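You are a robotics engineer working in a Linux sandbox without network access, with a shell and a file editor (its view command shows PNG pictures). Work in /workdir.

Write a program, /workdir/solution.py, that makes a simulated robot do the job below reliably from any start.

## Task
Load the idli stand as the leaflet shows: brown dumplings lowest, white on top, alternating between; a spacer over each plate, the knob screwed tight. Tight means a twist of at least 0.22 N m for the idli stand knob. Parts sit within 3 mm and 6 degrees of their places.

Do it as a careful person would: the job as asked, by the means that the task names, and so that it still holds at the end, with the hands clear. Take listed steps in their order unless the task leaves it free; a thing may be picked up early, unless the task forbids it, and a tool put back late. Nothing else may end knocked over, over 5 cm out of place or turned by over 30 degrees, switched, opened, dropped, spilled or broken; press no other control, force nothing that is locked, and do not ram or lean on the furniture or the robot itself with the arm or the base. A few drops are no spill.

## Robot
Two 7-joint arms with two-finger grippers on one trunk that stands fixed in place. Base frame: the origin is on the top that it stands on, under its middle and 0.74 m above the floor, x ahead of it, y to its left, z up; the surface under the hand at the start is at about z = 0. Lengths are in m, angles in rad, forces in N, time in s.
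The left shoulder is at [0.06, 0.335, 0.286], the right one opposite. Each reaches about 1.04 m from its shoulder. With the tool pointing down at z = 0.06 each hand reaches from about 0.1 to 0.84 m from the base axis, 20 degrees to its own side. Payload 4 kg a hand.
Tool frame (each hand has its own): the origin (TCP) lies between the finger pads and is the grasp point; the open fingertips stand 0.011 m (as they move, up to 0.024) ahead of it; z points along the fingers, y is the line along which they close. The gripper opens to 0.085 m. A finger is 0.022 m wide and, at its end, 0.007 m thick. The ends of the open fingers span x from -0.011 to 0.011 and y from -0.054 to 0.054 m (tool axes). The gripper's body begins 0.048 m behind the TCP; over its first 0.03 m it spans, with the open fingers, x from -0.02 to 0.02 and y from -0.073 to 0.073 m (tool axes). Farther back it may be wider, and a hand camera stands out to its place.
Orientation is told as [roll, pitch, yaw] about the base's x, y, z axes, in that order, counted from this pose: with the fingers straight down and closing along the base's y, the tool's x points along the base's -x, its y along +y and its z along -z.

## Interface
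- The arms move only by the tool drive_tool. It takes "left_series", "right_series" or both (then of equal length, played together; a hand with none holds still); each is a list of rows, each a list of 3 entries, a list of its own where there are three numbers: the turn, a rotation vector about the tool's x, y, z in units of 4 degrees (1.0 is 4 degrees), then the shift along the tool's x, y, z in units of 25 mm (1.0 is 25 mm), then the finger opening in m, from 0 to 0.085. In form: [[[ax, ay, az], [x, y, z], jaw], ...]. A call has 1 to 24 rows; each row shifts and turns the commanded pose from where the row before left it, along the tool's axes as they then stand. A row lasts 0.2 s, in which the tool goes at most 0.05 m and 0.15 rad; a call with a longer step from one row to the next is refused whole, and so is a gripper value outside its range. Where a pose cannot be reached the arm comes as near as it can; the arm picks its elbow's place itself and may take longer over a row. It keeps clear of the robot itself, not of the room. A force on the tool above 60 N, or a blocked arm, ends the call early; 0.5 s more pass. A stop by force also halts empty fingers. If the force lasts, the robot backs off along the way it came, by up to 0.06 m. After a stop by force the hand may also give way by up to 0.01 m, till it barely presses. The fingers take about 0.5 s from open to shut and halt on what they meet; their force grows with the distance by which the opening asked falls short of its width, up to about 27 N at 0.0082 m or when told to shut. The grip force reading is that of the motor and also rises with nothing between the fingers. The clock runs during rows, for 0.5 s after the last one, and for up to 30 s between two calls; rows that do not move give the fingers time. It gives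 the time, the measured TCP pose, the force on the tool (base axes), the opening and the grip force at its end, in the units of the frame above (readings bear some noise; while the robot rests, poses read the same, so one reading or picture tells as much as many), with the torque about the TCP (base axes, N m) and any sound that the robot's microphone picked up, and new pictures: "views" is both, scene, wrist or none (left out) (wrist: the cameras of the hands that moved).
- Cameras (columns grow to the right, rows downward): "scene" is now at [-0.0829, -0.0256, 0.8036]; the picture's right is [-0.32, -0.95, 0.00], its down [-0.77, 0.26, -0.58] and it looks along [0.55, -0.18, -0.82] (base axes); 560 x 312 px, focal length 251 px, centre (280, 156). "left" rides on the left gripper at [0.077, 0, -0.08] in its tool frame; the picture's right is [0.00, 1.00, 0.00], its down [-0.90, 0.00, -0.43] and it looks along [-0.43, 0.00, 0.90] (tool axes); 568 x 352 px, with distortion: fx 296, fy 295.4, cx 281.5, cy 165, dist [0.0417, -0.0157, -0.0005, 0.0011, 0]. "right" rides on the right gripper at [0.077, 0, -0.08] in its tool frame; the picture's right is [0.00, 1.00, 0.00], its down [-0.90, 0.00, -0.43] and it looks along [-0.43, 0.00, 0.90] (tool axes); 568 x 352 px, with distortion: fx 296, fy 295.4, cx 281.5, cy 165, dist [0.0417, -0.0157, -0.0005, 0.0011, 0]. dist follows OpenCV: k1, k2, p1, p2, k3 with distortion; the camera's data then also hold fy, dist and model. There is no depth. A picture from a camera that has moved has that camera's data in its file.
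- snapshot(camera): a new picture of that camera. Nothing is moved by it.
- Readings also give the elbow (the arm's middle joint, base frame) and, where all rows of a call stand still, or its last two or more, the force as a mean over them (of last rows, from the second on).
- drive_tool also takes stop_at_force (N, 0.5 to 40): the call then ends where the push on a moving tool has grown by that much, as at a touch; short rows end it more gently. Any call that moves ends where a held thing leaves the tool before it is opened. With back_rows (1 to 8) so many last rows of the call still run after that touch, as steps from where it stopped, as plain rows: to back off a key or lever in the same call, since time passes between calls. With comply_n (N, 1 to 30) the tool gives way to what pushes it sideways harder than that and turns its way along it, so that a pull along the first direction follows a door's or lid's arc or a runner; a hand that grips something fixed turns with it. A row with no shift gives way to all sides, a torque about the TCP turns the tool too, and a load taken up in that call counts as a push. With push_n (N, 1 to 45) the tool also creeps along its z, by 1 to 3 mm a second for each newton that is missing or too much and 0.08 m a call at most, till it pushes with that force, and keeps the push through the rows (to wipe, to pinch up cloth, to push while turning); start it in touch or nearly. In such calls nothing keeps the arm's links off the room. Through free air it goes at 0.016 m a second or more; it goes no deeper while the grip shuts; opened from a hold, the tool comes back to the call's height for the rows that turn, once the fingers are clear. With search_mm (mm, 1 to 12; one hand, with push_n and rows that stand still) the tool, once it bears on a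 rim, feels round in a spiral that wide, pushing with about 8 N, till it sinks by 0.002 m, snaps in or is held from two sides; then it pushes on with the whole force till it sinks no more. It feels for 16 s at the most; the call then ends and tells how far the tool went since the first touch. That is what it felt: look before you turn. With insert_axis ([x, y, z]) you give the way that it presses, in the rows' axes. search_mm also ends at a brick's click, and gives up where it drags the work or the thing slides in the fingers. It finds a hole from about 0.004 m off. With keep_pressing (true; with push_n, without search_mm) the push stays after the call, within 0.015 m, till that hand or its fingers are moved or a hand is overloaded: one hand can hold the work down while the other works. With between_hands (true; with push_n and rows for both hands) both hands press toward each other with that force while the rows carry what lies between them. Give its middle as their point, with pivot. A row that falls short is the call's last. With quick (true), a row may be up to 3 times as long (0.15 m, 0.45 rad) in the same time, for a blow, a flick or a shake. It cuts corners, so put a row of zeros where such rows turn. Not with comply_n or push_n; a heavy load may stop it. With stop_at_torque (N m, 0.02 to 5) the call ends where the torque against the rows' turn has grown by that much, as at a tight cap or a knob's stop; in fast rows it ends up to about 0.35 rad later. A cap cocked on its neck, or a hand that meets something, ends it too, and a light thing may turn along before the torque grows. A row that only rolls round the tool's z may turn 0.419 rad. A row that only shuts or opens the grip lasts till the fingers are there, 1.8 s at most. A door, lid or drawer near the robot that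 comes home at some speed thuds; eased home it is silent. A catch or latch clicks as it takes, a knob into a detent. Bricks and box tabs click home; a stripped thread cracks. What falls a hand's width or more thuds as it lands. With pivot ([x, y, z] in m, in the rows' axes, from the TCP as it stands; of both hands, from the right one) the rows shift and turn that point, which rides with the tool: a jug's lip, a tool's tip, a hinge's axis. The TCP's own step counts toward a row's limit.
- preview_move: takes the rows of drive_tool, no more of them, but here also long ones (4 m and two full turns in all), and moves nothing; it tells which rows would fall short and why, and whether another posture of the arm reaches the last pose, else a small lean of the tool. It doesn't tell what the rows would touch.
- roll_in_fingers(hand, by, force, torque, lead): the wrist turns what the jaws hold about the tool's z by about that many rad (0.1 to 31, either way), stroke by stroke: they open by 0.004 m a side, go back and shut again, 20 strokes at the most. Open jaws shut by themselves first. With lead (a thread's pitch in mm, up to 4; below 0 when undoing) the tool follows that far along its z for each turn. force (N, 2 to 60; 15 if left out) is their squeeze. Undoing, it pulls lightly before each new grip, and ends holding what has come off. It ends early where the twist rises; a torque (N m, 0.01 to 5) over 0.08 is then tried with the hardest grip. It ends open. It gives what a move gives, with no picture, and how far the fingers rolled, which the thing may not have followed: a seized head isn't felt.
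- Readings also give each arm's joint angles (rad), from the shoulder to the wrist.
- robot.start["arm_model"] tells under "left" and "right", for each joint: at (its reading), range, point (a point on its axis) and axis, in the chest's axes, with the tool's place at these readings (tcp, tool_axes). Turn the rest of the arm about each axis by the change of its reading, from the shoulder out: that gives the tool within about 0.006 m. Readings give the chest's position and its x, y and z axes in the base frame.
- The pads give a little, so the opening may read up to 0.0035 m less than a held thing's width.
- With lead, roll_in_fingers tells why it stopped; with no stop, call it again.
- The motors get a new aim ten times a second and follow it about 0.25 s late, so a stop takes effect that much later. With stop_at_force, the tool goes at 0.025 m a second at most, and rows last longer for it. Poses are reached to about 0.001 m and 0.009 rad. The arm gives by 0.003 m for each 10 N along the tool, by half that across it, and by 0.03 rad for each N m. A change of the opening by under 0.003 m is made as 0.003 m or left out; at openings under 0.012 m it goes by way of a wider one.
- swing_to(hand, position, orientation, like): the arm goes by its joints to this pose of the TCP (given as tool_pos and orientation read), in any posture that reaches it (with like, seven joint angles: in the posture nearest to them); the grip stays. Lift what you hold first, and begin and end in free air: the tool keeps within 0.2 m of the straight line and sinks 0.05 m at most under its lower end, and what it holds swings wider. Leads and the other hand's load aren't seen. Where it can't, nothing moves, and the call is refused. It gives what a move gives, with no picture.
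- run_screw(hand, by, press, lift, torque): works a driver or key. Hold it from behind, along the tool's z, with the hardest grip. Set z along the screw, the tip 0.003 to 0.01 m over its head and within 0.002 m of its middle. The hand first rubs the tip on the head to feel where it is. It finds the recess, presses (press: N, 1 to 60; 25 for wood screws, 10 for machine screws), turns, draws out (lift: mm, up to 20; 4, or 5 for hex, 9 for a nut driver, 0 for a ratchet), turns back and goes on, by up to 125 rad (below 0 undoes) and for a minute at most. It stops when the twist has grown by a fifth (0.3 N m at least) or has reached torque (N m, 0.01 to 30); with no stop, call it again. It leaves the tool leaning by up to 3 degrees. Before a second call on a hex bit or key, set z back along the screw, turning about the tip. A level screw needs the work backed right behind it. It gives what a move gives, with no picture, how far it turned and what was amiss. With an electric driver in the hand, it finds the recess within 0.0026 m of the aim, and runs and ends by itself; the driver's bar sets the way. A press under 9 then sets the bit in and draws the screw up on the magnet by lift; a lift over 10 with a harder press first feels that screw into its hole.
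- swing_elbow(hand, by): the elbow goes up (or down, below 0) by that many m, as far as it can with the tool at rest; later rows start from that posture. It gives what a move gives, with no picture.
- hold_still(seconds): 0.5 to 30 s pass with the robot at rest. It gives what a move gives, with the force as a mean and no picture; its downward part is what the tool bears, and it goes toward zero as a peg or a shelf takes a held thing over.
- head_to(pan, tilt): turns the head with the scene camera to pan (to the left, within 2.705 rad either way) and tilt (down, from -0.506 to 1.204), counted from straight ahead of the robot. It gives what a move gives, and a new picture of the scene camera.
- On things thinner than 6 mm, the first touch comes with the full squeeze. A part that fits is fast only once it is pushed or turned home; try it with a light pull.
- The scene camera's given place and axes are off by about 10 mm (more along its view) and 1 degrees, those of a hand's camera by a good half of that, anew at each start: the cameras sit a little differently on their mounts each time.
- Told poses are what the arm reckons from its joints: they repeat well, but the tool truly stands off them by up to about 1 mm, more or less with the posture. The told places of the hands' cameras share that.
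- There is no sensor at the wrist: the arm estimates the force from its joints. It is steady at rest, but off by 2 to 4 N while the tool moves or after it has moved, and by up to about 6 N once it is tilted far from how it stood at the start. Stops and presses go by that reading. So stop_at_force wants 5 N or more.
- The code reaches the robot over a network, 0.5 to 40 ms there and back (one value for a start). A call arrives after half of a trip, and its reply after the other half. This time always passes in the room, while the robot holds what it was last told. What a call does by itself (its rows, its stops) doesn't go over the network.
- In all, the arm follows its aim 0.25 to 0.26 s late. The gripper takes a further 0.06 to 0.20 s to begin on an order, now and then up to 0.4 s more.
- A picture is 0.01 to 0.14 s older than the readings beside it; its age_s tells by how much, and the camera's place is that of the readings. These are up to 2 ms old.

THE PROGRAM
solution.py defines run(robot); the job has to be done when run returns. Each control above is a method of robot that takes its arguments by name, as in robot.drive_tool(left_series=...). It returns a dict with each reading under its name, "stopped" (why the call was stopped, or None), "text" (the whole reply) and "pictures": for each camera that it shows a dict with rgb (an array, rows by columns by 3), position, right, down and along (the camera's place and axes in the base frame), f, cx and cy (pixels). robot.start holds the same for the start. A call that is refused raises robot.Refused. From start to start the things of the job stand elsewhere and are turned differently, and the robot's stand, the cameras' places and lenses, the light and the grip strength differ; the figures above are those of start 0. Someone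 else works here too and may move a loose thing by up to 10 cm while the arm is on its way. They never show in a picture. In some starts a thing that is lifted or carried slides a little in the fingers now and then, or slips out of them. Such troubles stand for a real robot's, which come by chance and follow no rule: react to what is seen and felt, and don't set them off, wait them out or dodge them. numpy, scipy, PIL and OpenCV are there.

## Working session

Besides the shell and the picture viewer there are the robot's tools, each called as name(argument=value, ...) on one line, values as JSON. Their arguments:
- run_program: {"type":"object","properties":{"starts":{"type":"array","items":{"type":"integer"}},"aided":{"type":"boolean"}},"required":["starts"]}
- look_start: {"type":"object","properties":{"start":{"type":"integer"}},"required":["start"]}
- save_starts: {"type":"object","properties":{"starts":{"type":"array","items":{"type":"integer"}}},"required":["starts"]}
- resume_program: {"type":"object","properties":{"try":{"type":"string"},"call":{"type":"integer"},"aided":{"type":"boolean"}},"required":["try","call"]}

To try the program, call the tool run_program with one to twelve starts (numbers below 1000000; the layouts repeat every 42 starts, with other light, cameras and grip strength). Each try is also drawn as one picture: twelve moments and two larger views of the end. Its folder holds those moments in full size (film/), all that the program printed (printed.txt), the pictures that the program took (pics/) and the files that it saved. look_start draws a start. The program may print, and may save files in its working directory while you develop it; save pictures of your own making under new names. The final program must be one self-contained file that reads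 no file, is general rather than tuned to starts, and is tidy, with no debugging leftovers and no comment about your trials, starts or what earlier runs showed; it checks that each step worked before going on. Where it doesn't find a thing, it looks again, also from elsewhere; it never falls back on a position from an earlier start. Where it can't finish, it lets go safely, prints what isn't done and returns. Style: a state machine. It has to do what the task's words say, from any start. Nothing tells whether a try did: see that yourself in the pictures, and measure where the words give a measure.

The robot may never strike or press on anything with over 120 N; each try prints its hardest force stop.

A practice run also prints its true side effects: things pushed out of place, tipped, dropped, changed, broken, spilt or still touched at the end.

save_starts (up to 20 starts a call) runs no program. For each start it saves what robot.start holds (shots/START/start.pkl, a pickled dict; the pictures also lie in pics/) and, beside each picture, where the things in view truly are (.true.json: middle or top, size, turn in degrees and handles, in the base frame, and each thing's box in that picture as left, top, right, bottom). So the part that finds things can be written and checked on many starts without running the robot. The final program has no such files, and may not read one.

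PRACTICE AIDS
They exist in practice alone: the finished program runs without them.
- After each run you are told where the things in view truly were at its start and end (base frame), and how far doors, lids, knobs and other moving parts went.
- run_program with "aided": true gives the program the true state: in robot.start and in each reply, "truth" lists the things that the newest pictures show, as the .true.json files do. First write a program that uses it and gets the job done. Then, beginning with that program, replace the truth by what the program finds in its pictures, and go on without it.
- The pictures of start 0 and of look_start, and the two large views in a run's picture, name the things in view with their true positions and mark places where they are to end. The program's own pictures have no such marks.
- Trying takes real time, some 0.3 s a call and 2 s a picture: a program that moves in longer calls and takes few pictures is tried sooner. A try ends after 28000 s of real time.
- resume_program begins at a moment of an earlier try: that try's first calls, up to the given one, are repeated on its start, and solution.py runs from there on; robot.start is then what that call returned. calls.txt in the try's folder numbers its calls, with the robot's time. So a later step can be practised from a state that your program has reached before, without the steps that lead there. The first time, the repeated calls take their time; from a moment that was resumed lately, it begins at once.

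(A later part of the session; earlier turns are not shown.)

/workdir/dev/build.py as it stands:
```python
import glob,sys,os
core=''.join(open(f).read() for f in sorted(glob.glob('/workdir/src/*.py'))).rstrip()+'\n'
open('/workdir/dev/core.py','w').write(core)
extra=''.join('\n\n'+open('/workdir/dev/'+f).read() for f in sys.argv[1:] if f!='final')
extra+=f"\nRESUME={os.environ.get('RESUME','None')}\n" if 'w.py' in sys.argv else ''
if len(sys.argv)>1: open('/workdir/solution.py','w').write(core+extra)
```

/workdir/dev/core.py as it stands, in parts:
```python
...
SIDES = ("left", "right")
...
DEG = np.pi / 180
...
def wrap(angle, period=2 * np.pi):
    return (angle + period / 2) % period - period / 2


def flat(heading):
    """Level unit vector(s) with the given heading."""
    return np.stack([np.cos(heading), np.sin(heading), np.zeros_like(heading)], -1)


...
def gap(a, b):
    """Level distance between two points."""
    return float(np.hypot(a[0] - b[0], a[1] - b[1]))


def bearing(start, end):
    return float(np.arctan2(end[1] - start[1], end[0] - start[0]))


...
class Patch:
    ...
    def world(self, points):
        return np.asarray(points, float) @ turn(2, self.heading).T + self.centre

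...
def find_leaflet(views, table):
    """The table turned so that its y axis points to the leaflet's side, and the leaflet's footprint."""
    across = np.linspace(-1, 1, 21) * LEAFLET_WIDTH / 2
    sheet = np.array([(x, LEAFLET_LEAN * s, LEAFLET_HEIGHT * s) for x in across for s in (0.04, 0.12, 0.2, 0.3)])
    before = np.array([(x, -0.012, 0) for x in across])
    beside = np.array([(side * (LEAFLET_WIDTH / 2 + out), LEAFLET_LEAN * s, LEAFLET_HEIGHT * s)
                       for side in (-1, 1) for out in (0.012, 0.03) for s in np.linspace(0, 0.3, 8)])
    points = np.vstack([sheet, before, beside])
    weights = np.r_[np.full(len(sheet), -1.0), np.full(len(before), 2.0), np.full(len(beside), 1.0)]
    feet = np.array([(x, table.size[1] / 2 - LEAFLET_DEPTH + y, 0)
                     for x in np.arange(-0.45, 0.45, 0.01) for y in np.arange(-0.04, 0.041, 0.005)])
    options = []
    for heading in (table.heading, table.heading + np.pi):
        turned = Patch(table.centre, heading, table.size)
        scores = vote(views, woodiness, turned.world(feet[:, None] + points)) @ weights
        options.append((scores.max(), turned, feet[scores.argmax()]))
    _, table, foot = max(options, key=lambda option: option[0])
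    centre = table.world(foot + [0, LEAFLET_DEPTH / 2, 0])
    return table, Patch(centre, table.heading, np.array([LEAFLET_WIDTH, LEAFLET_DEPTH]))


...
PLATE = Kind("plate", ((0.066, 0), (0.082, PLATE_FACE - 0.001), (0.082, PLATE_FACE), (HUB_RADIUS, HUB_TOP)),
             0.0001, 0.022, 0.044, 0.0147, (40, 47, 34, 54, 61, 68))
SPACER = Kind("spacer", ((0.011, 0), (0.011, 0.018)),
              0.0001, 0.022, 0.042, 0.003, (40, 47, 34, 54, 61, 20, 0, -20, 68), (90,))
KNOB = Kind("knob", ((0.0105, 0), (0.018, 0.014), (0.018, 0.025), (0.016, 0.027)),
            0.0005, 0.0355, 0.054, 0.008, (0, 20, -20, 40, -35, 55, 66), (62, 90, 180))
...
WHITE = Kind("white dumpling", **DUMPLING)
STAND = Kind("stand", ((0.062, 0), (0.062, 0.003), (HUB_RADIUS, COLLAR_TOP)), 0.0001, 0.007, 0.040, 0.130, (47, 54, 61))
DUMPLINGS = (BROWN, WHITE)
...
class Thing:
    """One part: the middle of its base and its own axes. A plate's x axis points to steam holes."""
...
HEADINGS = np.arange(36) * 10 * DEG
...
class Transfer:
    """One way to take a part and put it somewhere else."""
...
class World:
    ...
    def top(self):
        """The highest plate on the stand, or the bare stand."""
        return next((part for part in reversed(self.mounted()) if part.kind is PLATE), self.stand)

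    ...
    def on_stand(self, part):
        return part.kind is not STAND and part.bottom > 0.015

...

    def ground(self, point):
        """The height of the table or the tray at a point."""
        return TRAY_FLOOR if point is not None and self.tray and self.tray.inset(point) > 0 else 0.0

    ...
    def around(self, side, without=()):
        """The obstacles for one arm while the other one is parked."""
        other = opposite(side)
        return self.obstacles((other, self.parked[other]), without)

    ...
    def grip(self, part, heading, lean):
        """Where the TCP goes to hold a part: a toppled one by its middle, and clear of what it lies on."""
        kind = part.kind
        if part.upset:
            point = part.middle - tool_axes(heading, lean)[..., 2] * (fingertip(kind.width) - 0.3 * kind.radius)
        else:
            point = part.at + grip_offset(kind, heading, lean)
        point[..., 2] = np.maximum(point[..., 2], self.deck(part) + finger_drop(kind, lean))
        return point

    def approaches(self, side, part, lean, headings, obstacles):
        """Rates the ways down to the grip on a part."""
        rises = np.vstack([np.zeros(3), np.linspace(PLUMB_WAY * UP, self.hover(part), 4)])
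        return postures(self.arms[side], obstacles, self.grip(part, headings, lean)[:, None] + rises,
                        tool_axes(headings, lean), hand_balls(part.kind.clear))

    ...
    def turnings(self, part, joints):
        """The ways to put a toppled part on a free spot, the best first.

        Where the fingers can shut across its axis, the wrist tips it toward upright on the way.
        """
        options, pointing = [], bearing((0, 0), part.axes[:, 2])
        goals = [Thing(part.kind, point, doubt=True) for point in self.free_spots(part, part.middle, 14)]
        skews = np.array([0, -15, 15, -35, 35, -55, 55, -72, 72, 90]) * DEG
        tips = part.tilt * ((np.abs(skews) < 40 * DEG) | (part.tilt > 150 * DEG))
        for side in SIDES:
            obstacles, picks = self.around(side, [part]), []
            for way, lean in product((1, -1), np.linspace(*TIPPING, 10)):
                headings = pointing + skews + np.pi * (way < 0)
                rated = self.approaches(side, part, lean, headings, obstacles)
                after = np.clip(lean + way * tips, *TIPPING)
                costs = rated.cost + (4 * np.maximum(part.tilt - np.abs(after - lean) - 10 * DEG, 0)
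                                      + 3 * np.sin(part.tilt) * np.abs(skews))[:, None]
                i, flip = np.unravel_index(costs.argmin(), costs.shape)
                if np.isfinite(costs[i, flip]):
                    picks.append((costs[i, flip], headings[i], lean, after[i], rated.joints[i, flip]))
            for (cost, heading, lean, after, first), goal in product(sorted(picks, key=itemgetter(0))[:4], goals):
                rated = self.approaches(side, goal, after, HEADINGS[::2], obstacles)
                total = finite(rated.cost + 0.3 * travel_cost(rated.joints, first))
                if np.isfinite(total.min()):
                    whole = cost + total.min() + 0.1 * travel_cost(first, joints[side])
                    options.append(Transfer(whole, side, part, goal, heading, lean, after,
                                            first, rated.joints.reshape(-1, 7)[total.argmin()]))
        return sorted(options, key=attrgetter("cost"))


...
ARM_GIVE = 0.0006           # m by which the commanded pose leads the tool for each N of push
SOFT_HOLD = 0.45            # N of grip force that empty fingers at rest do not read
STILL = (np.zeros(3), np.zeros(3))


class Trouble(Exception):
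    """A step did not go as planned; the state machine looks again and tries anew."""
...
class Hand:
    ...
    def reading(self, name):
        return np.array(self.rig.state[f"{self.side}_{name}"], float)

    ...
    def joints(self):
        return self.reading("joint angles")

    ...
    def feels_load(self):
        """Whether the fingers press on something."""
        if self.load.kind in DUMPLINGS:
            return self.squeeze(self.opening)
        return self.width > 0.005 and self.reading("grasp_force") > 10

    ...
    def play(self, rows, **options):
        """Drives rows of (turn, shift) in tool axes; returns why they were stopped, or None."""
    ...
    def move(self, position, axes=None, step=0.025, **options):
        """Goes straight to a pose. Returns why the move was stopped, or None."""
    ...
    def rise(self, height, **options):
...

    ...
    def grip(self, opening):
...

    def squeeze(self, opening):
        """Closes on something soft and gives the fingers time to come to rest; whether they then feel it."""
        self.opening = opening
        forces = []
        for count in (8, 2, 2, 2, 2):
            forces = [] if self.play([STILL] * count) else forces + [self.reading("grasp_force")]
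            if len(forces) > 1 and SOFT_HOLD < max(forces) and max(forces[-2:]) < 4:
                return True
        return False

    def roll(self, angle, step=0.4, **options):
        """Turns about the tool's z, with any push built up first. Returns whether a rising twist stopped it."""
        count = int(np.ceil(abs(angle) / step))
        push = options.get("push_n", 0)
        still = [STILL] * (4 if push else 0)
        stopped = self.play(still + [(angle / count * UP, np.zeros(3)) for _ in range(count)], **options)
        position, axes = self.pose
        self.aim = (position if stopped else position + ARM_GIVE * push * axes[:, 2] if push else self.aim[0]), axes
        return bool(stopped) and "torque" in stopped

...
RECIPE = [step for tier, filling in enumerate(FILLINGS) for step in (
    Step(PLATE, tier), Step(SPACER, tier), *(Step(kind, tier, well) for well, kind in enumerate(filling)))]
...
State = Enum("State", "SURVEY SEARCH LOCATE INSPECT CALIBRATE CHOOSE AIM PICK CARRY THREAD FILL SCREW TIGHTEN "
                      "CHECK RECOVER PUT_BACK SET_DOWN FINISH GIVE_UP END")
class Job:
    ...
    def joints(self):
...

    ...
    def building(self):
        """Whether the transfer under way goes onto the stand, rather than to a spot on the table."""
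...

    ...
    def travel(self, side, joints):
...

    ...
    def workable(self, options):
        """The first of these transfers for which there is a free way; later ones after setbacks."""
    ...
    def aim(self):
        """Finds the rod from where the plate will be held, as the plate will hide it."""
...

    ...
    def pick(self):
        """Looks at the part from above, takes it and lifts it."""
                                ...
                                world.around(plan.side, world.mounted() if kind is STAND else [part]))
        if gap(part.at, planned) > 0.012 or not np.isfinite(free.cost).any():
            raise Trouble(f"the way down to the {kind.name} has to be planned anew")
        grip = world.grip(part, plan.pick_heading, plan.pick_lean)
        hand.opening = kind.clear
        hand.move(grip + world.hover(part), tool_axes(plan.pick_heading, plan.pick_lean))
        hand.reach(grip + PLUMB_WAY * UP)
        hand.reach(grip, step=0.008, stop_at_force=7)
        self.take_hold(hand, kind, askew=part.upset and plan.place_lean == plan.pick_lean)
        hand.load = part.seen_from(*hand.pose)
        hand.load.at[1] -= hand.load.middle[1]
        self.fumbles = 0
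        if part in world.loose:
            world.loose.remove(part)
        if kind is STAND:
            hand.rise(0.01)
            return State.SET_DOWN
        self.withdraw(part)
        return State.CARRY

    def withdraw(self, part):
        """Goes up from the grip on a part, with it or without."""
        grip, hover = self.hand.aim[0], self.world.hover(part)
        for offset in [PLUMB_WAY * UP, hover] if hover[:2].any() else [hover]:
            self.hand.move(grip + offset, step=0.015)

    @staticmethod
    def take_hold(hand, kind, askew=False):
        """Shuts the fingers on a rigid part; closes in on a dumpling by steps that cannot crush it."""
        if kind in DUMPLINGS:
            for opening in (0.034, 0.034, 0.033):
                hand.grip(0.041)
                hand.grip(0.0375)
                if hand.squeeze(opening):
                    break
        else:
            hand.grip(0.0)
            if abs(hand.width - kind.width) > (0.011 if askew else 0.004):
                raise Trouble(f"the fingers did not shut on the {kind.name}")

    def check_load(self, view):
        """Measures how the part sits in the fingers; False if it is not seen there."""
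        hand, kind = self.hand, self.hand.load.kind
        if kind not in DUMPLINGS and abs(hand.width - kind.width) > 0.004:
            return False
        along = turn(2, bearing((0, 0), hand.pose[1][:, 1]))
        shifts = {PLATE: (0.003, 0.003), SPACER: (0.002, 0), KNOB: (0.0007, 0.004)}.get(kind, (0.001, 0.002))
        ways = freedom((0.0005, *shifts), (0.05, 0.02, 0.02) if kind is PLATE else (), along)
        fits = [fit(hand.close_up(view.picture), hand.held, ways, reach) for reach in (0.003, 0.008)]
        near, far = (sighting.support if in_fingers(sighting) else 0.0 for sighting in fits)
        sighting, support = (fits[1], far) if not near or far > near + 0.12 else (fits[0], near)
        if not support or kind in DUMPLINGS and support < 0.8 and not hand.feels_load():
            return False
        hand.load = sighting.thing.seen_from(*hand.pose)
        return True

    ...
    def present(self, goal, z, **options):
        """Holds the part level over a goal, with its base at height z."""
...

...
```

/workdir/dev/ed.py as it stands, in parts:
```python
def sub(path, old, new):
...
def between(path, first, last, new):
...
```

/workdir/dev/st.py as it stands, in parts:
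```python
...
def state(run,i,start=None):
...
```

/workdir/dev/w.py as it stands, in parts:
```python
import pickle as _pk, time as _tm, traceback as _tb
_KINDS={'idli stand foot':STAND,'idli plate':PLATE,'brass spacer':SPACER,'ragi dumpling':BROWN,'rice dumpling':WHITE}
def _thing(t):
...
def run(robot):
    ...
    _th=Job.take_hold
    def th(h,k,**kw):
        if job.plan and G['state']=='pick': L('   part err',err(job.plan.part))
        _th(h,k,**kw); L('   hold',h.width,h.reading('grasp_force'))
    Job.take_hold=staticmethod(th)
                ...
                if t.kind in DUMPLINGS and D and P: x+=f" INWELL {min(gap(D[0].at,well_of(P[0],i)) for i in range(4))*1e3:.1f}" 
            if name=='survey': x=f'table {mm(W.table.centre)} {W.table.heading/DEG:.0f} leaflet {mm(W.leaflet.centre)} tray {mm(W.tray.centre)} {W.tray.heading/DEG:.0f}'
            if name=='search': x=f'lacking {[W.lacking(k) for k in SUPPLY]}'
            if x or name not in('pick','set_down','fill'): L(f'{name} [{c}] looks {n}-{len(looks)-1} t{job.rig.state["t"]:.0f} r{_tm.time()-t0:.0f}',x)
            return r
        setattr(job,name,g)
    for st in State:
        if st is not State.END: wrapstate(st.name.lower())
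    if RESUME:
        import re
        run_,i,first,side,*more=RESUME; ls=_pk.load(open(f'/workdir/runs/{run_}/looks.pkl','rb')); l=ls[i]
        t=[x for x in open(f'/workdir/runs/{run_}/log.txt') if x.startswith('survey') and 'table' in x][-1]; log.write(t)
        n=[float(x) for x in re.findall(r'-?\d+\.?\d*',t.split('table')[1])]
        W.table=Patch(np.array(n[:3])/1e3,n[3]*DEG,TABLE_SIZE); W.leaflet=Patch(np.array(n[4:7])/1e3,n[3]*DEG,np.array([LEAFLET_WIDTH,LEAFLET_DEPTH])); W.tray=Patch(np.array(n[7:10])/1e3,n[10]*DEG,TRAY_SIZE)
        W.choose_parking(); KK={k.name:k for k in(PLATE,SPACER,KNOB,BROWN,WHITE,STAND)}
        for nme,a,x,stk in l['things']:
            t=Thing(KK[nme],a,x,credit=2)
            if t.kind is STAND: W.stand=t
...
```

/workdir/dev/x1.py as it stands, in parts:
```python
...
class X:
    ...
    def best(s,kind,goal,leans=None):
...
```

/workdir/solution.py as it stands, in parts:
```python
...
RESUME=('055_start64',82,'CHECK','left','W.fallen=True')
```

```bash
cd /workdir; head -40 runs/057_start64/log.txt | cut -c1-200; grep -c "" runs/057_start64/log.txt;  grep "^choose.*PICK" runs/057_start64/log.txt | cut -c1-170 | sed -n 4,30p
```

```text
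survey [0] looks 0-1 t27 r26 table [562. -53.   0.] 180 leaflet [ 552.  -380.5    0. ] tray [ 313.3 -105.3    0. ] 8
   seen off [-0.   0.5] 0.5 sup 1.00 shown 1.00 pleats 0.51
check [0] looks 0-0 t731 r3 goal-truth [ 1.   0.3 -0.5] tilt0/0 top [ 0.8 -0.4  0. ] yaw-0.4 tilt0/0 INWELL 0.4
choose [1] looks 1-0 t731 r4 #10 brown dumpling left lean -6/-6 cost 13.4 from [534.  204.1  25.5] to [629.8 261.5   0. ] -> PICK
   part err [  8.  -10.3  29. ] tilt135/135
   hold 0.0328 0.1
carry [31] looks 2-1 t774 r24 top err [ 0.8 -0.4  0. ] yaw-0.4 tilt0/0
choose [38] looks 3-2 t781 r28 #10 brown dumpling left lean -6/-6 cost 13.4 from [536.  204.7  25.5] to [629.8 261.5   0. ] -> INSPECT
inspect [38] looks 3-5 t794 r39 dismissed brown dumpling [629.8 261.5  12. ] [101.8  46.5   3.5] tilt0/135
choose [46] looks 6-5 t794 r39 #10 brown dumpling left lean -6/-6 cost 13.4 from [536.  204.7  25.5] to [629.8 261.5   0. ] -> SEARCH
search [46] looks 6-6 t798 r42 lacking [0, 0, 0, 0, 0]
choose [48] looks 7-6 t798 r42 #10 brown dumpling left lean -6/-6 cost 13.4 from [536.  204.7  25.5] to [629.8 261.5   0. ] -> INSPECT
inspect [48] looks 7-9 t825 r57 brown dumpling [530.1 211.4  17. ] [ 2.1 -3.6  8.5] tilt135/135
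choose [56] looks 10-9 t825 r59 #10 brown dumpling left lean -6/-6 cost 13.4 from [534.4 204.   25.5] to [630.1 261.4   0. ] -> PICK
   part err [  7.3 -10.2  29. ] tilt135/135
   hold 0.0328 0.0
carry [84] looks 11-10 t865 r76 top err [ 0.8 -0.4  0. ] yaw-0.4 tilt0/0
choose [91] looks 12-11 t872 r80 #10 brown dumpling left lean -6/-6 cost 13.4 from [535.3 204.8  25.5] to [630.1 261.4   0. ] -> INSPECT
inspect [91] looks 12-14 t885 r91 dismissed brown dumpling [630.1 261.4  12. ] [102.1  46.4   3.5] tilt0/135
choose [99] looks 15-14 t885 r91 #10 brown dumpling left lean -6/-6 cost 13.4 from [535.3 204.8  25.5] to [630.1 261.4   0. ] -> SEARCH
search [99] looks 15-15 t889 r94 lacking [0, 0, 0, 0, 0]
choose [101] looks 16-15 t889 r94 #10 brown dumpling left lean -6/-6 cost 13.4 from [535.3 204.8  25.5] to [630.1 261.4   0. ] -> INSPECT
inspect [101] looks 16-18 t916 r111 brown dumpling [529.6 212.   17. ] [ 1.6 -3.   8.5] tilt135/135
choose [109] looks 19-18 t916 r113 #10 brown dumpling left lean -6/-6 cost 13.4 from [533.9 204.6  25.5] to [629.6 262.    0. ] -> PICK
   part err [ 7.8 -9.8 29. ] tilt135/135
   hold 0.0332 0.1
carry [138] looks 20-19 t957 r132 top err [ 0.8 -0.4  0. ] yaw-0.4 tilt0/0
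choose [145] looks 21-20 t964 r137 #10 brown dumpling left lean -6/-6 cost 13.4 from [535.8 205.2  25.5] to [629.6 262.    0. ] -> INSPECT
inspect [145] looks 21-23 t977 r147 dismissed brown dumpling [629.6 262.   12. ] [101.6  47.    3.5] tilt0/135
choose [153] looks 24-23 t977 r147 #10 brown dumpling left lean -6/-6 cost 13.4 from [535.8 205.2  25.5] to [629.6 262.    0. ] -> SEARCH
search [153] looks 24-24 t981 r151 lacking [0, 0, 0, 0, 0]
choose [155] looks 25-24 t981 r151 #10 brown dumpling left lean -6/-6 cost 13.4 from [535.8 205.2  25.5] to [629.6 262.    0. ] -> INSPECT
inspect [155] looks 25-27 t1008 r166 brown dumpling [530.4 212.1  17. ] [ 2.4 -2.9  8.5] tilt135/135
choose [163] looks 28-27 t1008 r167 #10 brown dumpling left lean -30/-30 cost 13.9 from [534.6 204.8  25.5] to [630.4 262.1   0. ] -> PICK
   part err [  6.6 -10.   29. ] tilt135/135
   hold 0.0332 0.9
carry [190] looks 29-28 t1047 r186 top err [-1.2 -0.9  0. ] yaw-0.4 tilt0/0
choose [197] looks 30-29 t1054 r190 #10 brown dumpling left lean -30/-30 cost 13.9 from [534.6 205.   25.5] to [630.4 262.1   0. ] -> INSPECT
inspect [197] looks 30-32 t1070 r202 dismissed brown dumpling [630.4 262.1  12. ] [103.4  46.1   3.5] tilt0/135
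choose [204] looks 33-32 t1070 r202 #10 brown dumpling left lean -30/-30 cost 13.9 from [534.6 205.   25.5] to [630.4 262.1   0. ] -> SEARCH
241
choose [163] looks 28-27 t1008 r167 #10 brown dumpling left lean -30/-30 cost 13.9 from [534.6 204.8  25.5] to [630.4 262.1   0. ] -> PICK
choose [214] looks 37-36 t1100 r223 #10 brown dumpling left lean -18/-18 cost 13.5 from [533.4 205.4  25.5] to [629.1 262.7   0. ] -> PICK
choose [263] looks 45-44 t1188 r277 #10 brown dumpling left lean -18/-18 cost 13.4 from [533.4 205.8  25.5] to [629.2 263.1   0. ] -> PICK
choose [314] looks 53-52 t1279 r329 #10 brown dumpling left lean -30/-30 cost 13.8 from [530.9 206.4  25.5] to [626.7 263.8   0. ] -> PICK
choose [362] looks 62-61 t1368 r382 #10 brown dumpling left lean -18/-18 cost 13.6 from [530.7 207.3  25.5] to [626.4 264.6   0. ] -> PICK
choose [413] looks 70-69 t1459 r434 #10 brown dumpling left lean -30/-30 cost 13.8 from [530.5 207.4  25.5] to [626.3 264.8   0. ] -> PICK
choose [461] looks 79-78 t1549 r488 #10 brown dumpling left lean -30/-30 cost 13.8 from [529.5 207.7  25.5] to [625.3 265.1   0. ] -> PICK
choose [511] looks 88-87 t1642 r541 #10 brown dumpling left lean -18/-18 cost 13.6 from [529.7 208.1  25.5] to [625.4 265.4   0. ] -> PICK
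choose [559] looks 96-95 t1730 r589 #10 brown dumpling left lean -30/-30 cost 13.9 from [528.1 208.6  25.5] to [623.8 265.9   0. ] -> PICK
choose [609] looks 105-104 t1822 r637 #10 brown dumpling left lean -30/-30 cost 13.8 from [527.5 209.3  25.5] to [623.3 266.7   0. ] -> PICK
choose [661] looks 114-113 t1916 r689 #10 brown dumpling left lean -42/-42 cost 13.9 from [526.9 209.5  25.5] to [647.7 191.8   0. ] -> PICK
choose [712] looks 123-122 t2000 r736 #10 brown dumpling left lean -42/-42 cost 13.9 from [526.1 210.1  25.5] to [646.8 192.5   0. ] -> PICK
choose [763] looks 132-131 t2085 r781 #10 brown dumpling left lean -42/-42 cost 13.9 from [524.3 210.8  25.5] to [620.  268.2   0. ] -> PICK
choose [812] looks 141-140 t2170 r827 #10 brown dumpling left lean -18/-18 cost 13.5 from [524.4 211.5  25.5] to [620.2 268.9   0. ] -> PICK
choose [859] looks 149-148 t2260 r872 #10 brown dumpling left lean -42/-42 cost 9.6 from [516.9 232.3  13.8] to [644.8 196.2   0. ] -> PICK
choose [907] looks 158-157 t2342 r917 #10 brown dumpling left lean -42/-42 cost 13.9 from [523.5 212.2  25.5] to [619.2 269.6   0. ] -> PICK
choose [959] looks 167-166 t2438 r972 #10 brown dumpling left lean -42/-42 cost 9.6 from [516.6 231.9  13.8] to [619.6 270.8   0. ] -> PICK
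choose [1011] looks 176-175 t2534 r1022 #10 brown dumpling left lean -18/-18 cost 9.1 from [515.9 232.3  13.8] to [618.9 271.2   0. ] -> PICK
choose [1059] looks 184-183 t2630 r1068 #10 brown dumpling left lean 42/42 cost 9.7 from [513.5 233.5  13.8] to [616.5 272.5   0. ] -> PICK
choose [1105] looks 192-191 t2711 r1113 #10 brown dumpling left lean -42/-42 cost 14.2 from [518.2 215.3  25.5] to [639.  247.7   0. ] -> PICK
choose [1156] looks 201-200 t2814 r1165 #10 brown dumpling left lean -42/-42 cost 14.1 from [517.6 216.   25.5] to [638.3 248.3   0. ] -> PICK
choose [1208] looks 210-209 t2917 r1220 #10 brown dumpling left lean 18/18 cost 13.6 from [517.6 215.5  25.5] to [613.3 272.8   0. ] -> PICK
choose [1223] looks 215-214 t2954 r1242 #10 brown dumpling left lean -42/-42 cost 14.3 from [517.3 215.6  25.5] to [638.  247.9   0. ] -> PICK
```

```bash
cd /workdir/dev; cat > u10.py <<'E'
import glob,re,collections
rows=[]
for f in sorted(glob.glob('/workdir/runs/0[45]*/log.txt')):
    L=open(f).read().split('\n'); d=False
    for i,x in enumerate(L):
        if x.startswith('choose'): d='dumpling' in x
        if x.startswith('   part err'): tilt=x.split('tilt')[-1]
        if d and x.startswith('   hold'):
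            w,F=map(float,x.split()[1:]); nxt=next((y for y in L[i+1:i+6] if y.startswith('   load') or y.startswith('carry') or 'TROUBLE' in y),'')
            rows.append((w,F,nxt.split()[2] if nxt.startswith('   load') else nxt[:5],tilt,f.split('/')[3]))
print(len(rows))
print('weak',[r for r in rows if r[1]<0.45 and '057' not in r[4]])
print('057',[r[:2] for r in rows if '057' in r[4]])
print('toppled',[r for r in rows if not r[3].endswith('/0') and '057' not in r[4]])
print(sorted(collections.Counter(round(r[0]*2000)/2 for r in rows if '057' not in r[4]).items()))
print('F>2.5',[r[:2] for r in rows if r[1]>2.5])
E
./py u10.py; grep -n "TROUBLE\|  \* " ../runs/057_start64/log.txt | cut -c1-200 | head -20
```

```text
419
weak [(0.0348, 0.4, 'True', '0/0', '042_start1'), (0.0345, 0.2, 'True', '0/0', '042_start1'), (0.0343, 0.2, 'True', '0/0', '042_start10'), (0.0343, 0.1, 'True', '0/0', '042_start10'), (0.0344, 0.2, 'True', '0/0', '042_start9'), (0.0346, 0.3, 'True', '0/0', '043_start44'), (0.0348, 0.3, 'True', '0/0', '043_start45'), (0.0351, 0.4, 'True', '0/0', '043_start48'), (0.0349, 0.4, 'True', '0/0', '043_start48'), (0.0345, 0.1, 'True', '0/0', '043_start50'), (0.0348, 0.3, 'True', '0/0', '043_start53'), (0.0336, 0.4, 'True', '0/0', '047_start13'), (0.0344, 0.2, 'True', '0/0', '047_start14'), (0.035, 0.4, 'True', '0/0', '047_start23'), (0.0346, 0.0, 'True', '0/0', '047_start29'), (0.0345, 0.3, 'True', '0/0', '047_start50'), (0.0347, 0.0, 'True', '0/0', '055_start47'), (0.0343, 0.4, 'False', '0/0', '055_start58'), (0.0343, 0.3, 'True', '0/0', '055_start58'), (0.0336, 0.3, 'True', '0/0', '055_start58'), (0.0348, 0.4, 'True', '0/0', '055_start62'), (0.0343, 0.3, 'True', '0/0', '055_start63'), (0.0343, 0.1, 'True', '0/0', '055_start63'), (0.0344, 0.3, 'True', '0/0',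 '055_start64'), (0.0345, 0.3, 'True', '0/0', '055_start66'), (0.0336, 0.0, 'False', '0/135', '055_start66'), (0.0348, 0.3, 'carry', '135/135', '055_start67'), (0.0348, 0.1, 'True', '0/0', '055_start67'), (0.0344, 0.4, 'True', '0/0', '055_start67'), (0.0347, 0.3, 'True', '0/0', '055_start68'), (0.0344, 0.4, 'True', '0/0', '055_start69'), (0.0344, 0.4, 'True', '0/0', '055_start69'), (0.0344, 0.3, 'True', '0/0', '055_start69'), (0.0344, 0.2, 'True', '0/0', '055_start70')]
057 [(0.0328, 0.1), (0.0328, 0.0), (0.0332, 0.1), (0.0332, 0.9), (0.0332, 0.5), (0.0332, 0.8), (0.0332, 0.4), (0.0332, 0.1), (0.0332, 0.4), (0.0332, 0.6), (0.0332, 0.6), (0.0328, 0.6), (0.0332, 0.4), (0.0332, 0.5), (0.0332, 0.6), (0.0332, 0.6), (0.0332, 0.0), (0.0336, 0.2), (0.0332, 0.3), (0.0332, 0.3), (0.0332, 0.6), (0.0332, 0.2), (0.0328, 0.7), (0.0332, 0.7), (0.0336, 0.2)]
toppled [(0.0348, 0.5, 'pick ', '0/20', '043_start54'), (0.0344, 0.8, 'True', '0/20', '043_start54'), (0.0345, 0.7, 'carry', '92/92', '047_start50'), (0.0328, 1.7, 'carry', '135/135', '055_start47'), (0.0336, 0.0, 'False', '0/135', '055_start66'), (0.0336, 0.8, 'False', '0/135', '055_start66'), (0.0336, 1.6, 'carry', '135/135', '055_start66'), (0.0348, 0.3, 'carry', '135/135', '055_start67'), (0.0344, 0.7, 'carry', '73/73', '055_start67')]
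[(31.5, 10), (32.0, 10), (32.5, 8), (33.0, 37), (33.5, 48), (34.0, 40), (34.5, 189), (35.0, 50), (35.5, 2)]
F>2.5 [(0.0316, 3.0), (0.0329, 2.8), (0.0315, 3.2), (0.0315, 3.0), (0.0318, 2.8), (0.0318, 3.0), (0.0319, 2.6), (0.0319, 3.2), (0.0316, 2.8), (0.0319, 3.0), (0.032, 3.0), (0.032, 2.8), (0.032, 3.0), (0.0316, 3.4), (0.0319, 3.4), (0.0317, 2.9), (0.0319, 2.6)]
231:pick [1208] looks 210-210 TROUBLE the brown dumpling is not where it was [('brown dumpling', [511.0, 227.0, -3.5], 135)]
```

```bash
cd /workdir/dev; cat > e4.py <<'E'
from ed import *
between(J,"    @staticmethod\n    def take_hold","    def check_load",'''    @staticmethod
    def take_hold(hand, kind, toppled=False, askew=False):
        """Shuts the fingers on a rigid part; closes in on a dumpling by steps that cannot crush it."""
        if kind not in DUMPLINGS:
            hand.grip(0.0)
            held = abs(hand.width - kind.width) < (0.011 if askew else 0.004)
        elif toppled:
            held = any(hand.close_in(opening, FIRM_HOLD) for opening in (0.034, 0.033, 0.032, 0.031, 0.030))
        else:       # so light a hold is not always felt; the picture that follows tells
            held = any(hand.close_in(opening, SOFT_HOLD) for opening in (0.034, 0.034, 0.033)) or True
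        if not held:
            raise Trouble(f"the fingers did not shut on the {kind.name}")

''')
sub(J,'''        else:       # so light a hold is not always felt; the picture that follows tells
            held = any(hand.close_in(opening, SOFT_HOLD) for opening in (0.034, 0.034, 0.033)) or True
        if not held:
''','''        else:
            any(hand.close_in(opening, SOFT_HOLD) for opening in (0.034, 0.034, 0.033))
            held = True     # so light a hold is not always felt; a picture will tell
        if not held:
''')
between(J,"    @staticmethod\n    def take_hold","    def check_load",'''    @staticmethod
    def take_hold(hand, kind, toppled=False, askew=False):
        """Shuts the fingers on a part. The light hold on an upright dumpling may not be felt; a picture will tell."""
        if kind not in DUMPLINGS:
            hand.grip(0.0)
            held = abs(hand.width - kind.width) < (0.011 if askew else 0.004)
        elif toppled:
            held = hand.close_in((0.034, 0.033, 0.032, 0.031, 0.030), FIRM_HOLD)
        else:
            held = hand.close_in((0.034, 0.034, 0.033), SOFT_HOLD)
        if not held and (toppled or kind not in DUMPLINGS):
            raise Trouble(f"the fingers did not shut on the {kind.name}")

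''')
sub(J,"self.take_hold(hand, kind, askew=part.upset and plan.place_lean == plan.pick_lean)","self.take_hold(hand, kind, part.upset, part.upset and plan.place_lean == plan.pick_lean)")
sub(K,'''SOFT_HOLD = 0.45            # N of grip force that empty fingers at rest do not read
''','''SOFT_HOLD = 0.45            # N of grip force that empty fingers at rest do not read
FIRM_HOLD = 1.2             # N of grip force that hold a dumpling however it lies
MOTOR_RUNS = 4.0            # N of grip force that moving fingers may read
''')
between(K,"    def squeeze(self","    def roll(self",'''    def squeeze(self, opening, least=SOFT_HOLD):
        """Closes on something soft and gives the fingers time to come to rest; whether they then feel it."""
        self.opening = opening
        forces = []
        for count in (8, 2, 2, 2, 2):
            forces = [] if self.play([STILL] * count) else forces + [self.reading("grasp_force")]
            if len(forces) > 1 and least < max(forces) and max(forces[-2:]) < MOTOR_RUNS:
                return True
        return len(forces) > 2 and min(forces) > least

    def close_in(self, openings, least):
        """Tries these openings on something soft, by steps that cannot crush it, till the fingers feel it."""
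        for opening in openings:
            self.grip(0.041)
            self.grip(0.0375)
            if self.squeeze(opening, least):
                return True
        return False

''')
sub(J,'''        if kind is STAND:
            return State.SET_DOWN
        if self.building() and (kind is PLATE''','''        if kind is STAND:
            return State.SET_DOWN
        if self.plan.part.upset and not hand.feels_load():
            raise Trouble(f"the {kind.name} slipped")
        if self.building() and (kind is PLATE''')
sub('./w.py',"    def th(h,k,**kw):","    def th(h,k,*a):")
sub('./w.py',"_th(h,k,**kw);","_th(h,k,*a);")
sub('./w.py',"    if RESUME:\n","""    if os.environ.get('X') or RESUME and 'STOP' in str(RESUME): pass
    if RESUME:
""") if 0 else 0
E
./py e4.py; RESUME="('055_start64',82,'CHECK','left','W.fallen=True; job.transfers=19; RECIPE[12:]=[]')" ./py build.py w.py
```

```text
(no output)
```

resume_program(try="055_start64", call=409, aided=true)

```text
start 64: the program ran to its end; ended at 958 s after 141 calls; force stops 0; side effects: none; picture: runs/058_start64/film.png
truly, at the start (base frame, m): idli stand foot middle [0.441, 0.159, 0.081], turned 78.0 degrees; idli plate middle [0.745, 0.066, 0.013], turned -178.0 degrees; brass spacer middle [0.515, -0.029, 0.009], turned 19.0 degrees; ragi dumpling middle [0.406, -0.028, 0.021], turned -173.0 degrees; ragi dumpling middle [0.348, -0.104, 0.021], turned -136.0 degrees; ragi dumpling middle [0.289, -0.18, 0.021], turned -99.0 degrees; ragi dumpling middle [0.204, -0.054, 0.021], turned -62.0 degrees; idli plate middle [0.684, -0.146, 0.013], turned -159.0 degrees; brass spacer middle [0.593, 0.126, 0.009], turned -103.0 degrees; ragi dumpling middle [0.424,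 -0.163, 0.021], turned -25.0 degrees; rice dumpling middle [0.339, -0.036, 0.021], turned 12.0 degrees; ragi dumpling middle [0.28, -0.113, 0.021], turned 49.0 degrees; rice dumpling middle [0.221, -0.189, 0.021], turned 86.0 degrees; idli plate middle [1.002, -0.066, 0.013], turned 168.0 degrees; brass spacer middle [0.219, 0.102, 0.009], turned -108.0 degrees; rice dumpling middle [0.415, -0.095, 0.021], turned 123.0 degrees
truly, at the end (base frame, m): idli stand foot middle [0.44, 0.158, 0.081], turned 78.0 degrees; idli plate middle [0.439, 0.159, 0.035], turned -122.0 degrees; brass spacer middle [0.44, 0.158, 0.101], turned 55.0 degrees; ragi dumpling middle [0.484, 0.168, 0.041], turned -165.0 degrees; ragi dumpling middle [0.464, 0.196, 0.085], turned 3.0 degrees; idli plate middle [0.44, 0.158, 0.079], turned -77.0 degrees; rice dumpling middle [0.401, 0.182, 0.085], turned 54.0 degrees; ragi dumpling middle [0.415, 0.118, 0.085], turned 144.0 degrees; rice dumpling middle [0.221, -0.189, 0.021], turned 86.0 degrees; idli plate middle [1.002, -0.066, 0.013], turned 168.0 degrees; brass spacer middle [0.219, 0.102, 0.009], turned -108.0 degrees; rice dumpling middle [0.479, 0.132, 0.085], turned 153.0 degrees; rice dumpling middle [0.356, -0.171, 0.021], turned 160.0 degrees; rice dumpling middle [0.271, -0.045, 0.021], turned -163.0 degrees; rice dumpling middle [0.213, -0.121, 0.021], turned -126.0 degrees; idli stand knob middle [0.278, 0.178, 0.015], turned -149.0 degrees
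The idli stand is loaded and its knob is tight.
tilted []
done 12 troubles 0 real 125
```

```bash
cd /workdir; cat runs/058_start64/log.txt | cut -c1-200 | grep -v "^choose.*-> \(INSPECT\|SEARCH\)" | head -60
```

```text
survey [0] looks 0-1 t27 r26 table [562. -53.   0.] 180 leaflet [ 552.  -380.5    0. ] tray [ 313.3 -105.3    0. ] 8
   seen off [-0.   0.6] 0.6 sup 1.00 shown 1.00 pleats 0.51
check [0] looks 0-0 t731 r3 goal-truth [ 0.9  0.2 -0.5] tilt0/0 top [ 0.7 -0.5  0. ] yaw-0.5 tilt0/0 INWELL 0.4
choose [1] looks 1-0 t731 r4 #10 brown dumpling left lean -6/-6 cost 13.4 from [534.  204.1  25.5] to [629.8 261.5   0. ] -> PICK
   part err [  7.9 -10.3  29. ] tilt135/135
     * 31 drive_tool stopped in row 5 (left hand): the held thing left the tool; the commanded p  [532.2 211.8  33.9] F [-1.0, 0.8, -3.2] Tz 0.11 w 0.0316 1.2
   hold 0.0308 1.4
carry [42] looks 2-1 t791 r31 top err [ 0.7 -0.5  0. ] yaw-0.5 tilt0/0
inspect [51] looks 3-5 t812 r47 brown dumpling [630.4 262.1  17. ] [ 3.4 -0.9  8.5] tilt135/135
choose [59] looks 6-5 t812 r49 #10 brown dumpling left lean -42/66 cost 4.7 from [637.8 257.9  25.5] to [830.4 262.1   0. ] -> PICK
   part err [10.9 -4.4 29. ] tilt135/135
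   hold 0.0328 1.5
carry [71] looks 7-6 t852 r66 top err [ 0.7 -0.5  0. ] yaw-0.5 tilt0/0
inspect [81] looks 8-10 t877 r82 brown dumpling [825.6 265.   12. ] [ 0.6 -1.  -0.5] tilt0/0
choose [89] looks 11-10 t877 r83 #10 brown dumpling left lean 20/20 cost 3.4 from [825.6 265.    0. ] to [416.  118.7  68. ] -> PICK
   part err [ 0.7 -0.9 -0.5] tilt0/0
     * 102 drive_tool stopped in row 8 (left hand): the held thing left the tool; the commanded p  [824.  264.3  32.9] F [0.2, 0.3, 1.2] Tz 0.01 w 0.0351 0.4
   hold 0.0349 0.6
   load 12 True before [ 0.1 -0.3 -0.8] tilt0/0 after [ 0.2  0.2 -0.5] tilt0/0 w 0.0349 0.8
carry [105] looks 12-12 t910 r98 top err [ 0.8 -0.   0. ] yaw-0.5 tilt0/0
   seen off [-0.3 -0.6] 0.6 sup 1.00 shown 1.00 pleats 0.60
check [116] looks 14-14 t920 r105 goal-truth [ 1.2  1.4 -0.5] tilt0/0 top [0.9 0.2 0. ] yaw-0.5 tilt0/0 INWELL 1.2
choose [117] looks 15-14 t920 r107 #11 white dumpling left lean 10/10 cost 2.8 from [ 359.6 -103.6    4. ] to [479.7 133.5  68. ] -> PICK
   part err [ 0.7 -0.  -0.5] tilt0/0
     * 127 drive_tool stopped in row 8 (left hand): the held thing left the tool; the commanded p  [ 360.2 -104.5   35.8] F [-1.4, 1.5, 1.2] Tz 0.07 w 0.0344 1.6
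   hold 0.034 0.9
   load 16 True before [ 0.5 -0.3 -0.4] tilt0/0 after [ 0.9 -0.3 -1.6] tilt0/0 w 0.034 0.4
carry [130] looks 16-16 t944 r118 top err [0.5 0.  0. ] yaw-0.5 tilt0/0
   seen off [ 0.5 -1.1] 1.2 sup 1.00 shown 1.00 pleats 0.39
check [138] looks 18-18 t952 r123 goal-truth [ 0.6  1.1 -0.5] tilt0/0 top [ 0.8 -0.2  0. ] yaw-0.5 tilt0/0 INWELL 1.6
choose [139] looks 19-18 t952 r123 #12 white dumpling left lean 10/10 cost 2.8 from [ 360.7 -105.     4. ] to [479.7 133.5  68. ] -> FINISH
finish [139] looks 19-18 t958 r125 
```

```bash
cd /workdir/dev; cat > e4.py <<'E'
from ed import *
sub(J,"(0.034, 0.033, 0.032, 0.031, 0.030)","(0.034, 0.033, 0.032, 0.031, 0.030, 0.029)")
sub(W,'''    def ground(self, point):''','''    def overhung(self, part):
        """Whether a part lies so close to the stand that it could not be lifted past the plates."""
        return (self.top().kind is PLATE and part is not self.stand and not self.on_stand(part)
                and gap(part.middle, self.stand.at) < PLATE.radius + part.kind.radius)

    def ground(self, point):''')
sub(W,'''        options = []
        shift = goal.yaw''','''        if self.overhung(part):
            return []
        options = []
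        shift = goal.yaw''')
sub(W,'''        options, pointing = [], bearing((0, 0), part.axes[:, 2])
''','''        if self.overhung(part):
            return []
        options, pointing = [], bearing((0, 0), part.axes[:, 2])
''')
sub(J,'''        if part.upset:
            return self.workable(world.turnings(part, self.joints()))
''','''        if part.upset or world.overhung(part):
            return self.workable(world.turnings(part, self.joints()))
''') if 0 else 0
sub('./w.py',"'rice dumpling':WHITE}","'rice dumpling':WHITE,'idli stand knob':KNOB}")
sub('./lk.py',"'rice dumpling':WHITE}","'rice dumpling':WHITE,'idli stand knob':KNOB}")
E
./py e4.py; cat > pre1.py <<'E'
def tuck(job,kind,d,lean,L):
    W=job.world; part=next(p for p in W.loose if p.kind is kind); lean*=DEG; best=None
    for side in SIDES:
        if job.rig.hands[side].mount is None: continue
        ob=W.around(side,[part]); pick=W.approaches(side,part,lean,HEADINGS,ob); i=pick.cost.argmin()
        for ang in W.stack[0].yaw+np.arange(8)*45*DEG:
            goal=Thing(kind,W.stand.at+0.125*flat(ang)); r=W.approaches(side,goal,lean,np.array([ang+np.pi]),ob); c=r.cost.min()+pick.cost.min()+3*abs(wrap(ang-W.stack[0].yaw,np.pi/2))
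            if any(gap(goal.at,p.at)<0.07 for p in W.loose if p is not part): continue
            if np.isfinite(c) and (best is None or c<best[0].cost): best=Transfer(c,side,part,goal,HEADINGS[i//2],lean,lean,pick.joints.reshape(-1,7)[i],r.joints.reshape(-1,7)[r.cost.argmin()]),ang
    job.plan,ang=best; job.pick(); h=job.hand; job.travel(h.side,job.plan.place_joints); goal=job.plan.goal
    job.present(goal,0.03); job.present(goal,0.001,step=0.005)
    h.move(h.aim[0]+(d-0.125)*flat(ang),step=0.004,stop_at_force=8); L('tucked at',h.held.at,gap(h.held.at,W.stand.at))
    h.load=None; h.grip(kind.clear); h.move(h.aim[0]+0.06*flat(ang),step=0.01); h.rise(0.12); h.grip(0.085); W.fallen=True; job.hints.append(W.stand.at.copy())
def scenario(job,L):
    RECIPE[:]=RECIPE[:10]+RECIPE[12:15]+RECIPE[18:]; job.transfers=17; job.world.fallen=True
    ch=job.choose; todo={11:(SPACER,0.076,68),13:(KNOB,0.093,66)}
    def choose():
        if job.done in todo: tuck(job,*todo.pop(job.done),L)
        return ch()
    job.choose=choose
E
RESUME="('055_start64',82,'CHECK','left','scenario(job,L)')" ./py build.py w.py pre1.py
```

```text
(no output)
```

resume_program(try="055_start64", call=409, aided=true)

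```text
start 64: the program ran to its end; ended at 913 s after 104 calls; force stops 0; side effects: none; picture: runs/059_start64/film.png
truly, at the start (base frame, m): idli stand foot middle [0.441, 0.159, 0.081], turned 78.0 degrees; idli plate middle [0.745, 0.066, 0.013], turned -178.0 degrees; brass spacer middle [0.515, -0.029, 0.009], turned 19.0 degrees; ragi dumpling middle [0.406, -0.028, 0.021], turned -173.0 degrees; ragi dumpling middle [0.348, -0.104, 0.021], turned -136.0 degrees; ragi dumpling middle [0.289, -0.18, 0.021], turned -99.0 degrees; ragi dumpling middle [0.204, -0.054, 0.021], turned -62.0 degrees; idli plate middle [0.684, -0.146, 0.013], turned -159.0 degrees; brass spacer middle [0.593, 0.126, 0.009], turned -103.0 degrees; ragi dumpling middle [0.424, -0.163, 0.021], turned -25.0 degrees; rice dumpling middle [0.339, -0.036, 0.021], turned 12.0 degrees; ragi dumpling middle [0.28, -0.113, 0.021], turned 49.0 degrees; rice dumpling middle [0.221, -0.189, 0.021], turned 86.0 degrees; idli plate middle [1.002, -0.066, 0.013], turned 168.0 degrees; brass spacer middle [0.219, 0.102, 0.009], turned -108.0 degrees; rice dumpling middle [0.415, -0.095, 0.021], turned 123.0 degrees
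truly, at the end (base frame, m): idli stand foot middle [0.44, 0.158, 0.081], turned 78.0 degrees; idli plate middle [0.439, 0.159, 0.035], turned -122.0 degrees; idli plate middle [0.44, 0.158, 0.079], turned -77.0 degrees; ragi dumpling middle [0.726, 0.267, 0.017], turned 45.0 degrees; rice dumpling middle [0.221, -0.189, 0.021], turned 86.0 degrees; idli plate middle [0.44, 0.159, 0.123], turned -122.0 degrees; brass spacer middle [0.219, 0.102, 0.009], turned -108.0 degrees; rice dumpling middle [0.36, -0.105, 0.021], turned 121.0 degrees; rice dumpling middle [0.356, -0.171, 0.021], turned 160.0 degrees; rice dumpling middle [0.271, -0.045, 0.021], turned -163.0 degrees; rice dumpling middle [0.213, -0.121, 0.021], turned -126.0 degrees; idli stand knob middle [0.278, 0.178, 0.015], turned -149.0 degrees; dumpling tray middle [0.314, -0.108, 0.005], turned -173.0 degrees
Traceback (most recent call last):
  File "solution.py", line 2639, in run
    try: job.run()
         ~~~~~~~^^
  File "solution.py", line 1765, in run
    state = getattr(self, state.name.lower())()
  File "solution.py", line 2663, in choose
    if job.done in todo: tuck(job,*todo.pop(job.done),L)
                         ~~~~^^^^^^^^^^^^^^^^^^^^^^^^^^^
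  File "solution.py", line 2655, in tuck
    job.plan,ang=best; job.pick(); h=job.hand; job.travel(h.side,job.plan.place_joints); goal=job.plan.goal
    ^^^^^^^^^^^^
TypeError: cannot unpack non-iterable NoneType object

tilted []
done 11 troubles 0 real 108
```

```bash
cd /workdir; cat runs/059_start64/log.txt | cut -c1-200 | grep -v "^choose.*-> \(INSPECT\|SEARCH\)" | sed -n 18,120p
```

```text
   hold 0.0211 21.7
   load 14 True before [ 0.5 -0.4  0. ] yaw-4.1 tilt0/1 after [ 0.7 -0.4 -0.1] yaw-0.1 tilt1/1 w 0.0211 21.4
carry [92] looks 13-14 t904 r100 top err [ 0.  -0.3  0. ] yaw-0.2 tilt0/0
     * 100 drive_tool stopped in row 6 (right hand): the force on the tool changed by as much as   [441.7 142.7 146.1] F [0.0, 0.1, 2.5] Tz -0.02 w 0.0211 21.8
thread [97] looks 15-14 t914 r106 plate/spacer [441.9 142.8 223.8]
check [103] looks 15-15 t914 r108 goal-truth [ 0.  -1.3 -0. ] yaw0.3 tilt0/0 top [ 0.  -1.3 -0. ] yaw0.3 tilt0/0
Traceback (most recent call last):
  File "solution.py", line 2639, in run
    try: job.run()
         ~~~~~~~^^
  File "solution.py", line 1765, in run
    state = getattr(self, state.name.lower())()
  File "solution.py", line 2663, in choose
    if job.done in todo: tuck(job,*todo.pop(job.done),L)
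                         ~~~~^^^^^^^^^^^^^^^^^^^^^^^^^^^
  File "solution.py", line 2655, in tuck
    job.plan,ang=best; job.pick(); h=job.hand; job.travel(h.side,job.plan.place_joints); goal=job.plan.goal
    ^^^^^^^^^^^^
TypeError: cannot unpack non-iterable NoneType object
```

```bash
cd /workdir/dev; cat > e4.py <<'E'
from ed import *
sub('./pre1.py',"lean*=DEG; best=None\n    for side in SIDES:","best=None\n    for side,lean in product(SIDES,np.array([lean,61,55])*DEG):")
sub('./pre1.py',"c=r.cost.min()+pick.cost.min()+","c=r.cost.min()+pick.cost.min()-10*lean+")
sub('./pre1.py',"(SPACER,0.076,68)","(SPACER,0.079,68)")
E
./py e4.py; cat > u11.py <<'E'
from st import *
job,ls=state('055_start64',82); W=job.world
exec(open('pre1.py').read())
def stop(): raise SystemExit(str((job.plan.side,job.plan.pick_lean/DEG,job.plan.goal.at)))
job.pick=stop
for k in (SPACER,KNOB):
    try: tuck(job,k,0.08,66,print)
    except SystemExit as e: print(e)
E
./py u11.py; RESUME="('055_start64',82,'CHECK','left','scenario(job,L)')" ./py build.py w.py pre1.py
```

```text
('left', np.float64(55.0), array([0.4, 0.1, 0. ]))
('left', np.float64(66.0), array([0.4, 0.3, 0. ]))
```

resume_program(try="055_start64", call=409, aided=true)

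```text
start 64: the program ran to its end; ended at 1535 s after 439 calls; force stops 0; side effects: none; picture: runs/060_start64/film.png
truly, at the start (base frame, m): idli stand foot middle [0.441, 0.159, 0.081], turned 78.0 degrees; idli plate middle [0.745, 0.066, 0.013], turned -178.0 degrees; brass spacer middle [0.515, -0.029, 0.009], turned 19.0 degrees; ragi dumpling middle [0.406, -0.028, 0.021], turned -173.0 degrees; ragi dumpling middle [0.348, -0.104, 0.021], turned -136.0 degrees; ragi dumpling middle [0.289, -0.18, 0.021], turned -99.0 degrees; ragi dumpling middle [0.204, -0.054, 0.021], turned -62.0 degrees; idli plate middle [0.684, -0.146, 0.013], turned -159.0 degrees; brass spacer middle [0.593, 0.126, 0.009], turned -103.0 degrees; ragi dumpling middle [0.424, -0.163, 0.021], turned -25.0 degrees; rice dumpling middle [0.339, -0.036, 0.021], turned 12.0 degrees; ragi dumpling middle [0.28, -0.113, 0.021], turned 49.0 degrees; rice dumpling middle [0.221, -0.189, 0.021], turned 86.0 degrees; idli plate middle [1.002, -0.066, 0.013], turned 168.0 degrees; brass spacer middle [0.219, 0.102, 0.009], turned -108.0 degrees; rice dumpling middle [0.415, -0.095, 0.021], turned 123.0 degrees
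truly, at the end (base frame, m): idli stand foot middle [0.421, 0.117, 0.081], turned 89.0 degrees; idli plate middle [0.421, 0.117, 0.035], turned -110.0 degrees; ragi dumpling middle [0.437, 0.159, 0.084], turned 15.0 degrees; ragi dumpling middle [0.379, 0.097, 0.041], turned -21.0 degrees; idli plate middle [0.422, 0.117, 0.079], turned -65.0 degrees; rice dumpling middle [0.379, 0.131, 0.084], turned 67.0 degrees; ragi dumpling middle [0.824, 0.267, 0.017], turned 65.0 degrees; rice dumpling middle [0.221, -0.189, 0.021], turned 86.0 degrees; idli plate middle [0.422, 0.117, 0.123], turned -110.0 degrees; brass spacer middle [0.422, 0.117, 0.145], turned -98.0 degrees; rice dumpling middle [0.36, -0.105, 0.021], turned 121.0 degrees; rice dumpling middle [0.356, -0.171, 0.021], turned 160.0 degrees; rice dumpling middle [0.401, 0.157, 0.128], turned -109.0 degrees; rice dumpling middle [0.213, -0.121, 0.021], turned -126.0 degrees; idli stand knob middle [0.421, 0.117, 0.169], turned 86.0 degrees; leaflet middle [0.547, -0.371, 0.133], turned 179.0 degrees
CHOOSE: the spacer is not where it was
SET_DOWN: the stand slipped
PICK: the way down to the stand has to be planned anew
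The idli stand is loaded and its knob is tight.
tilted []
done 14 troubles 3 real 584
```

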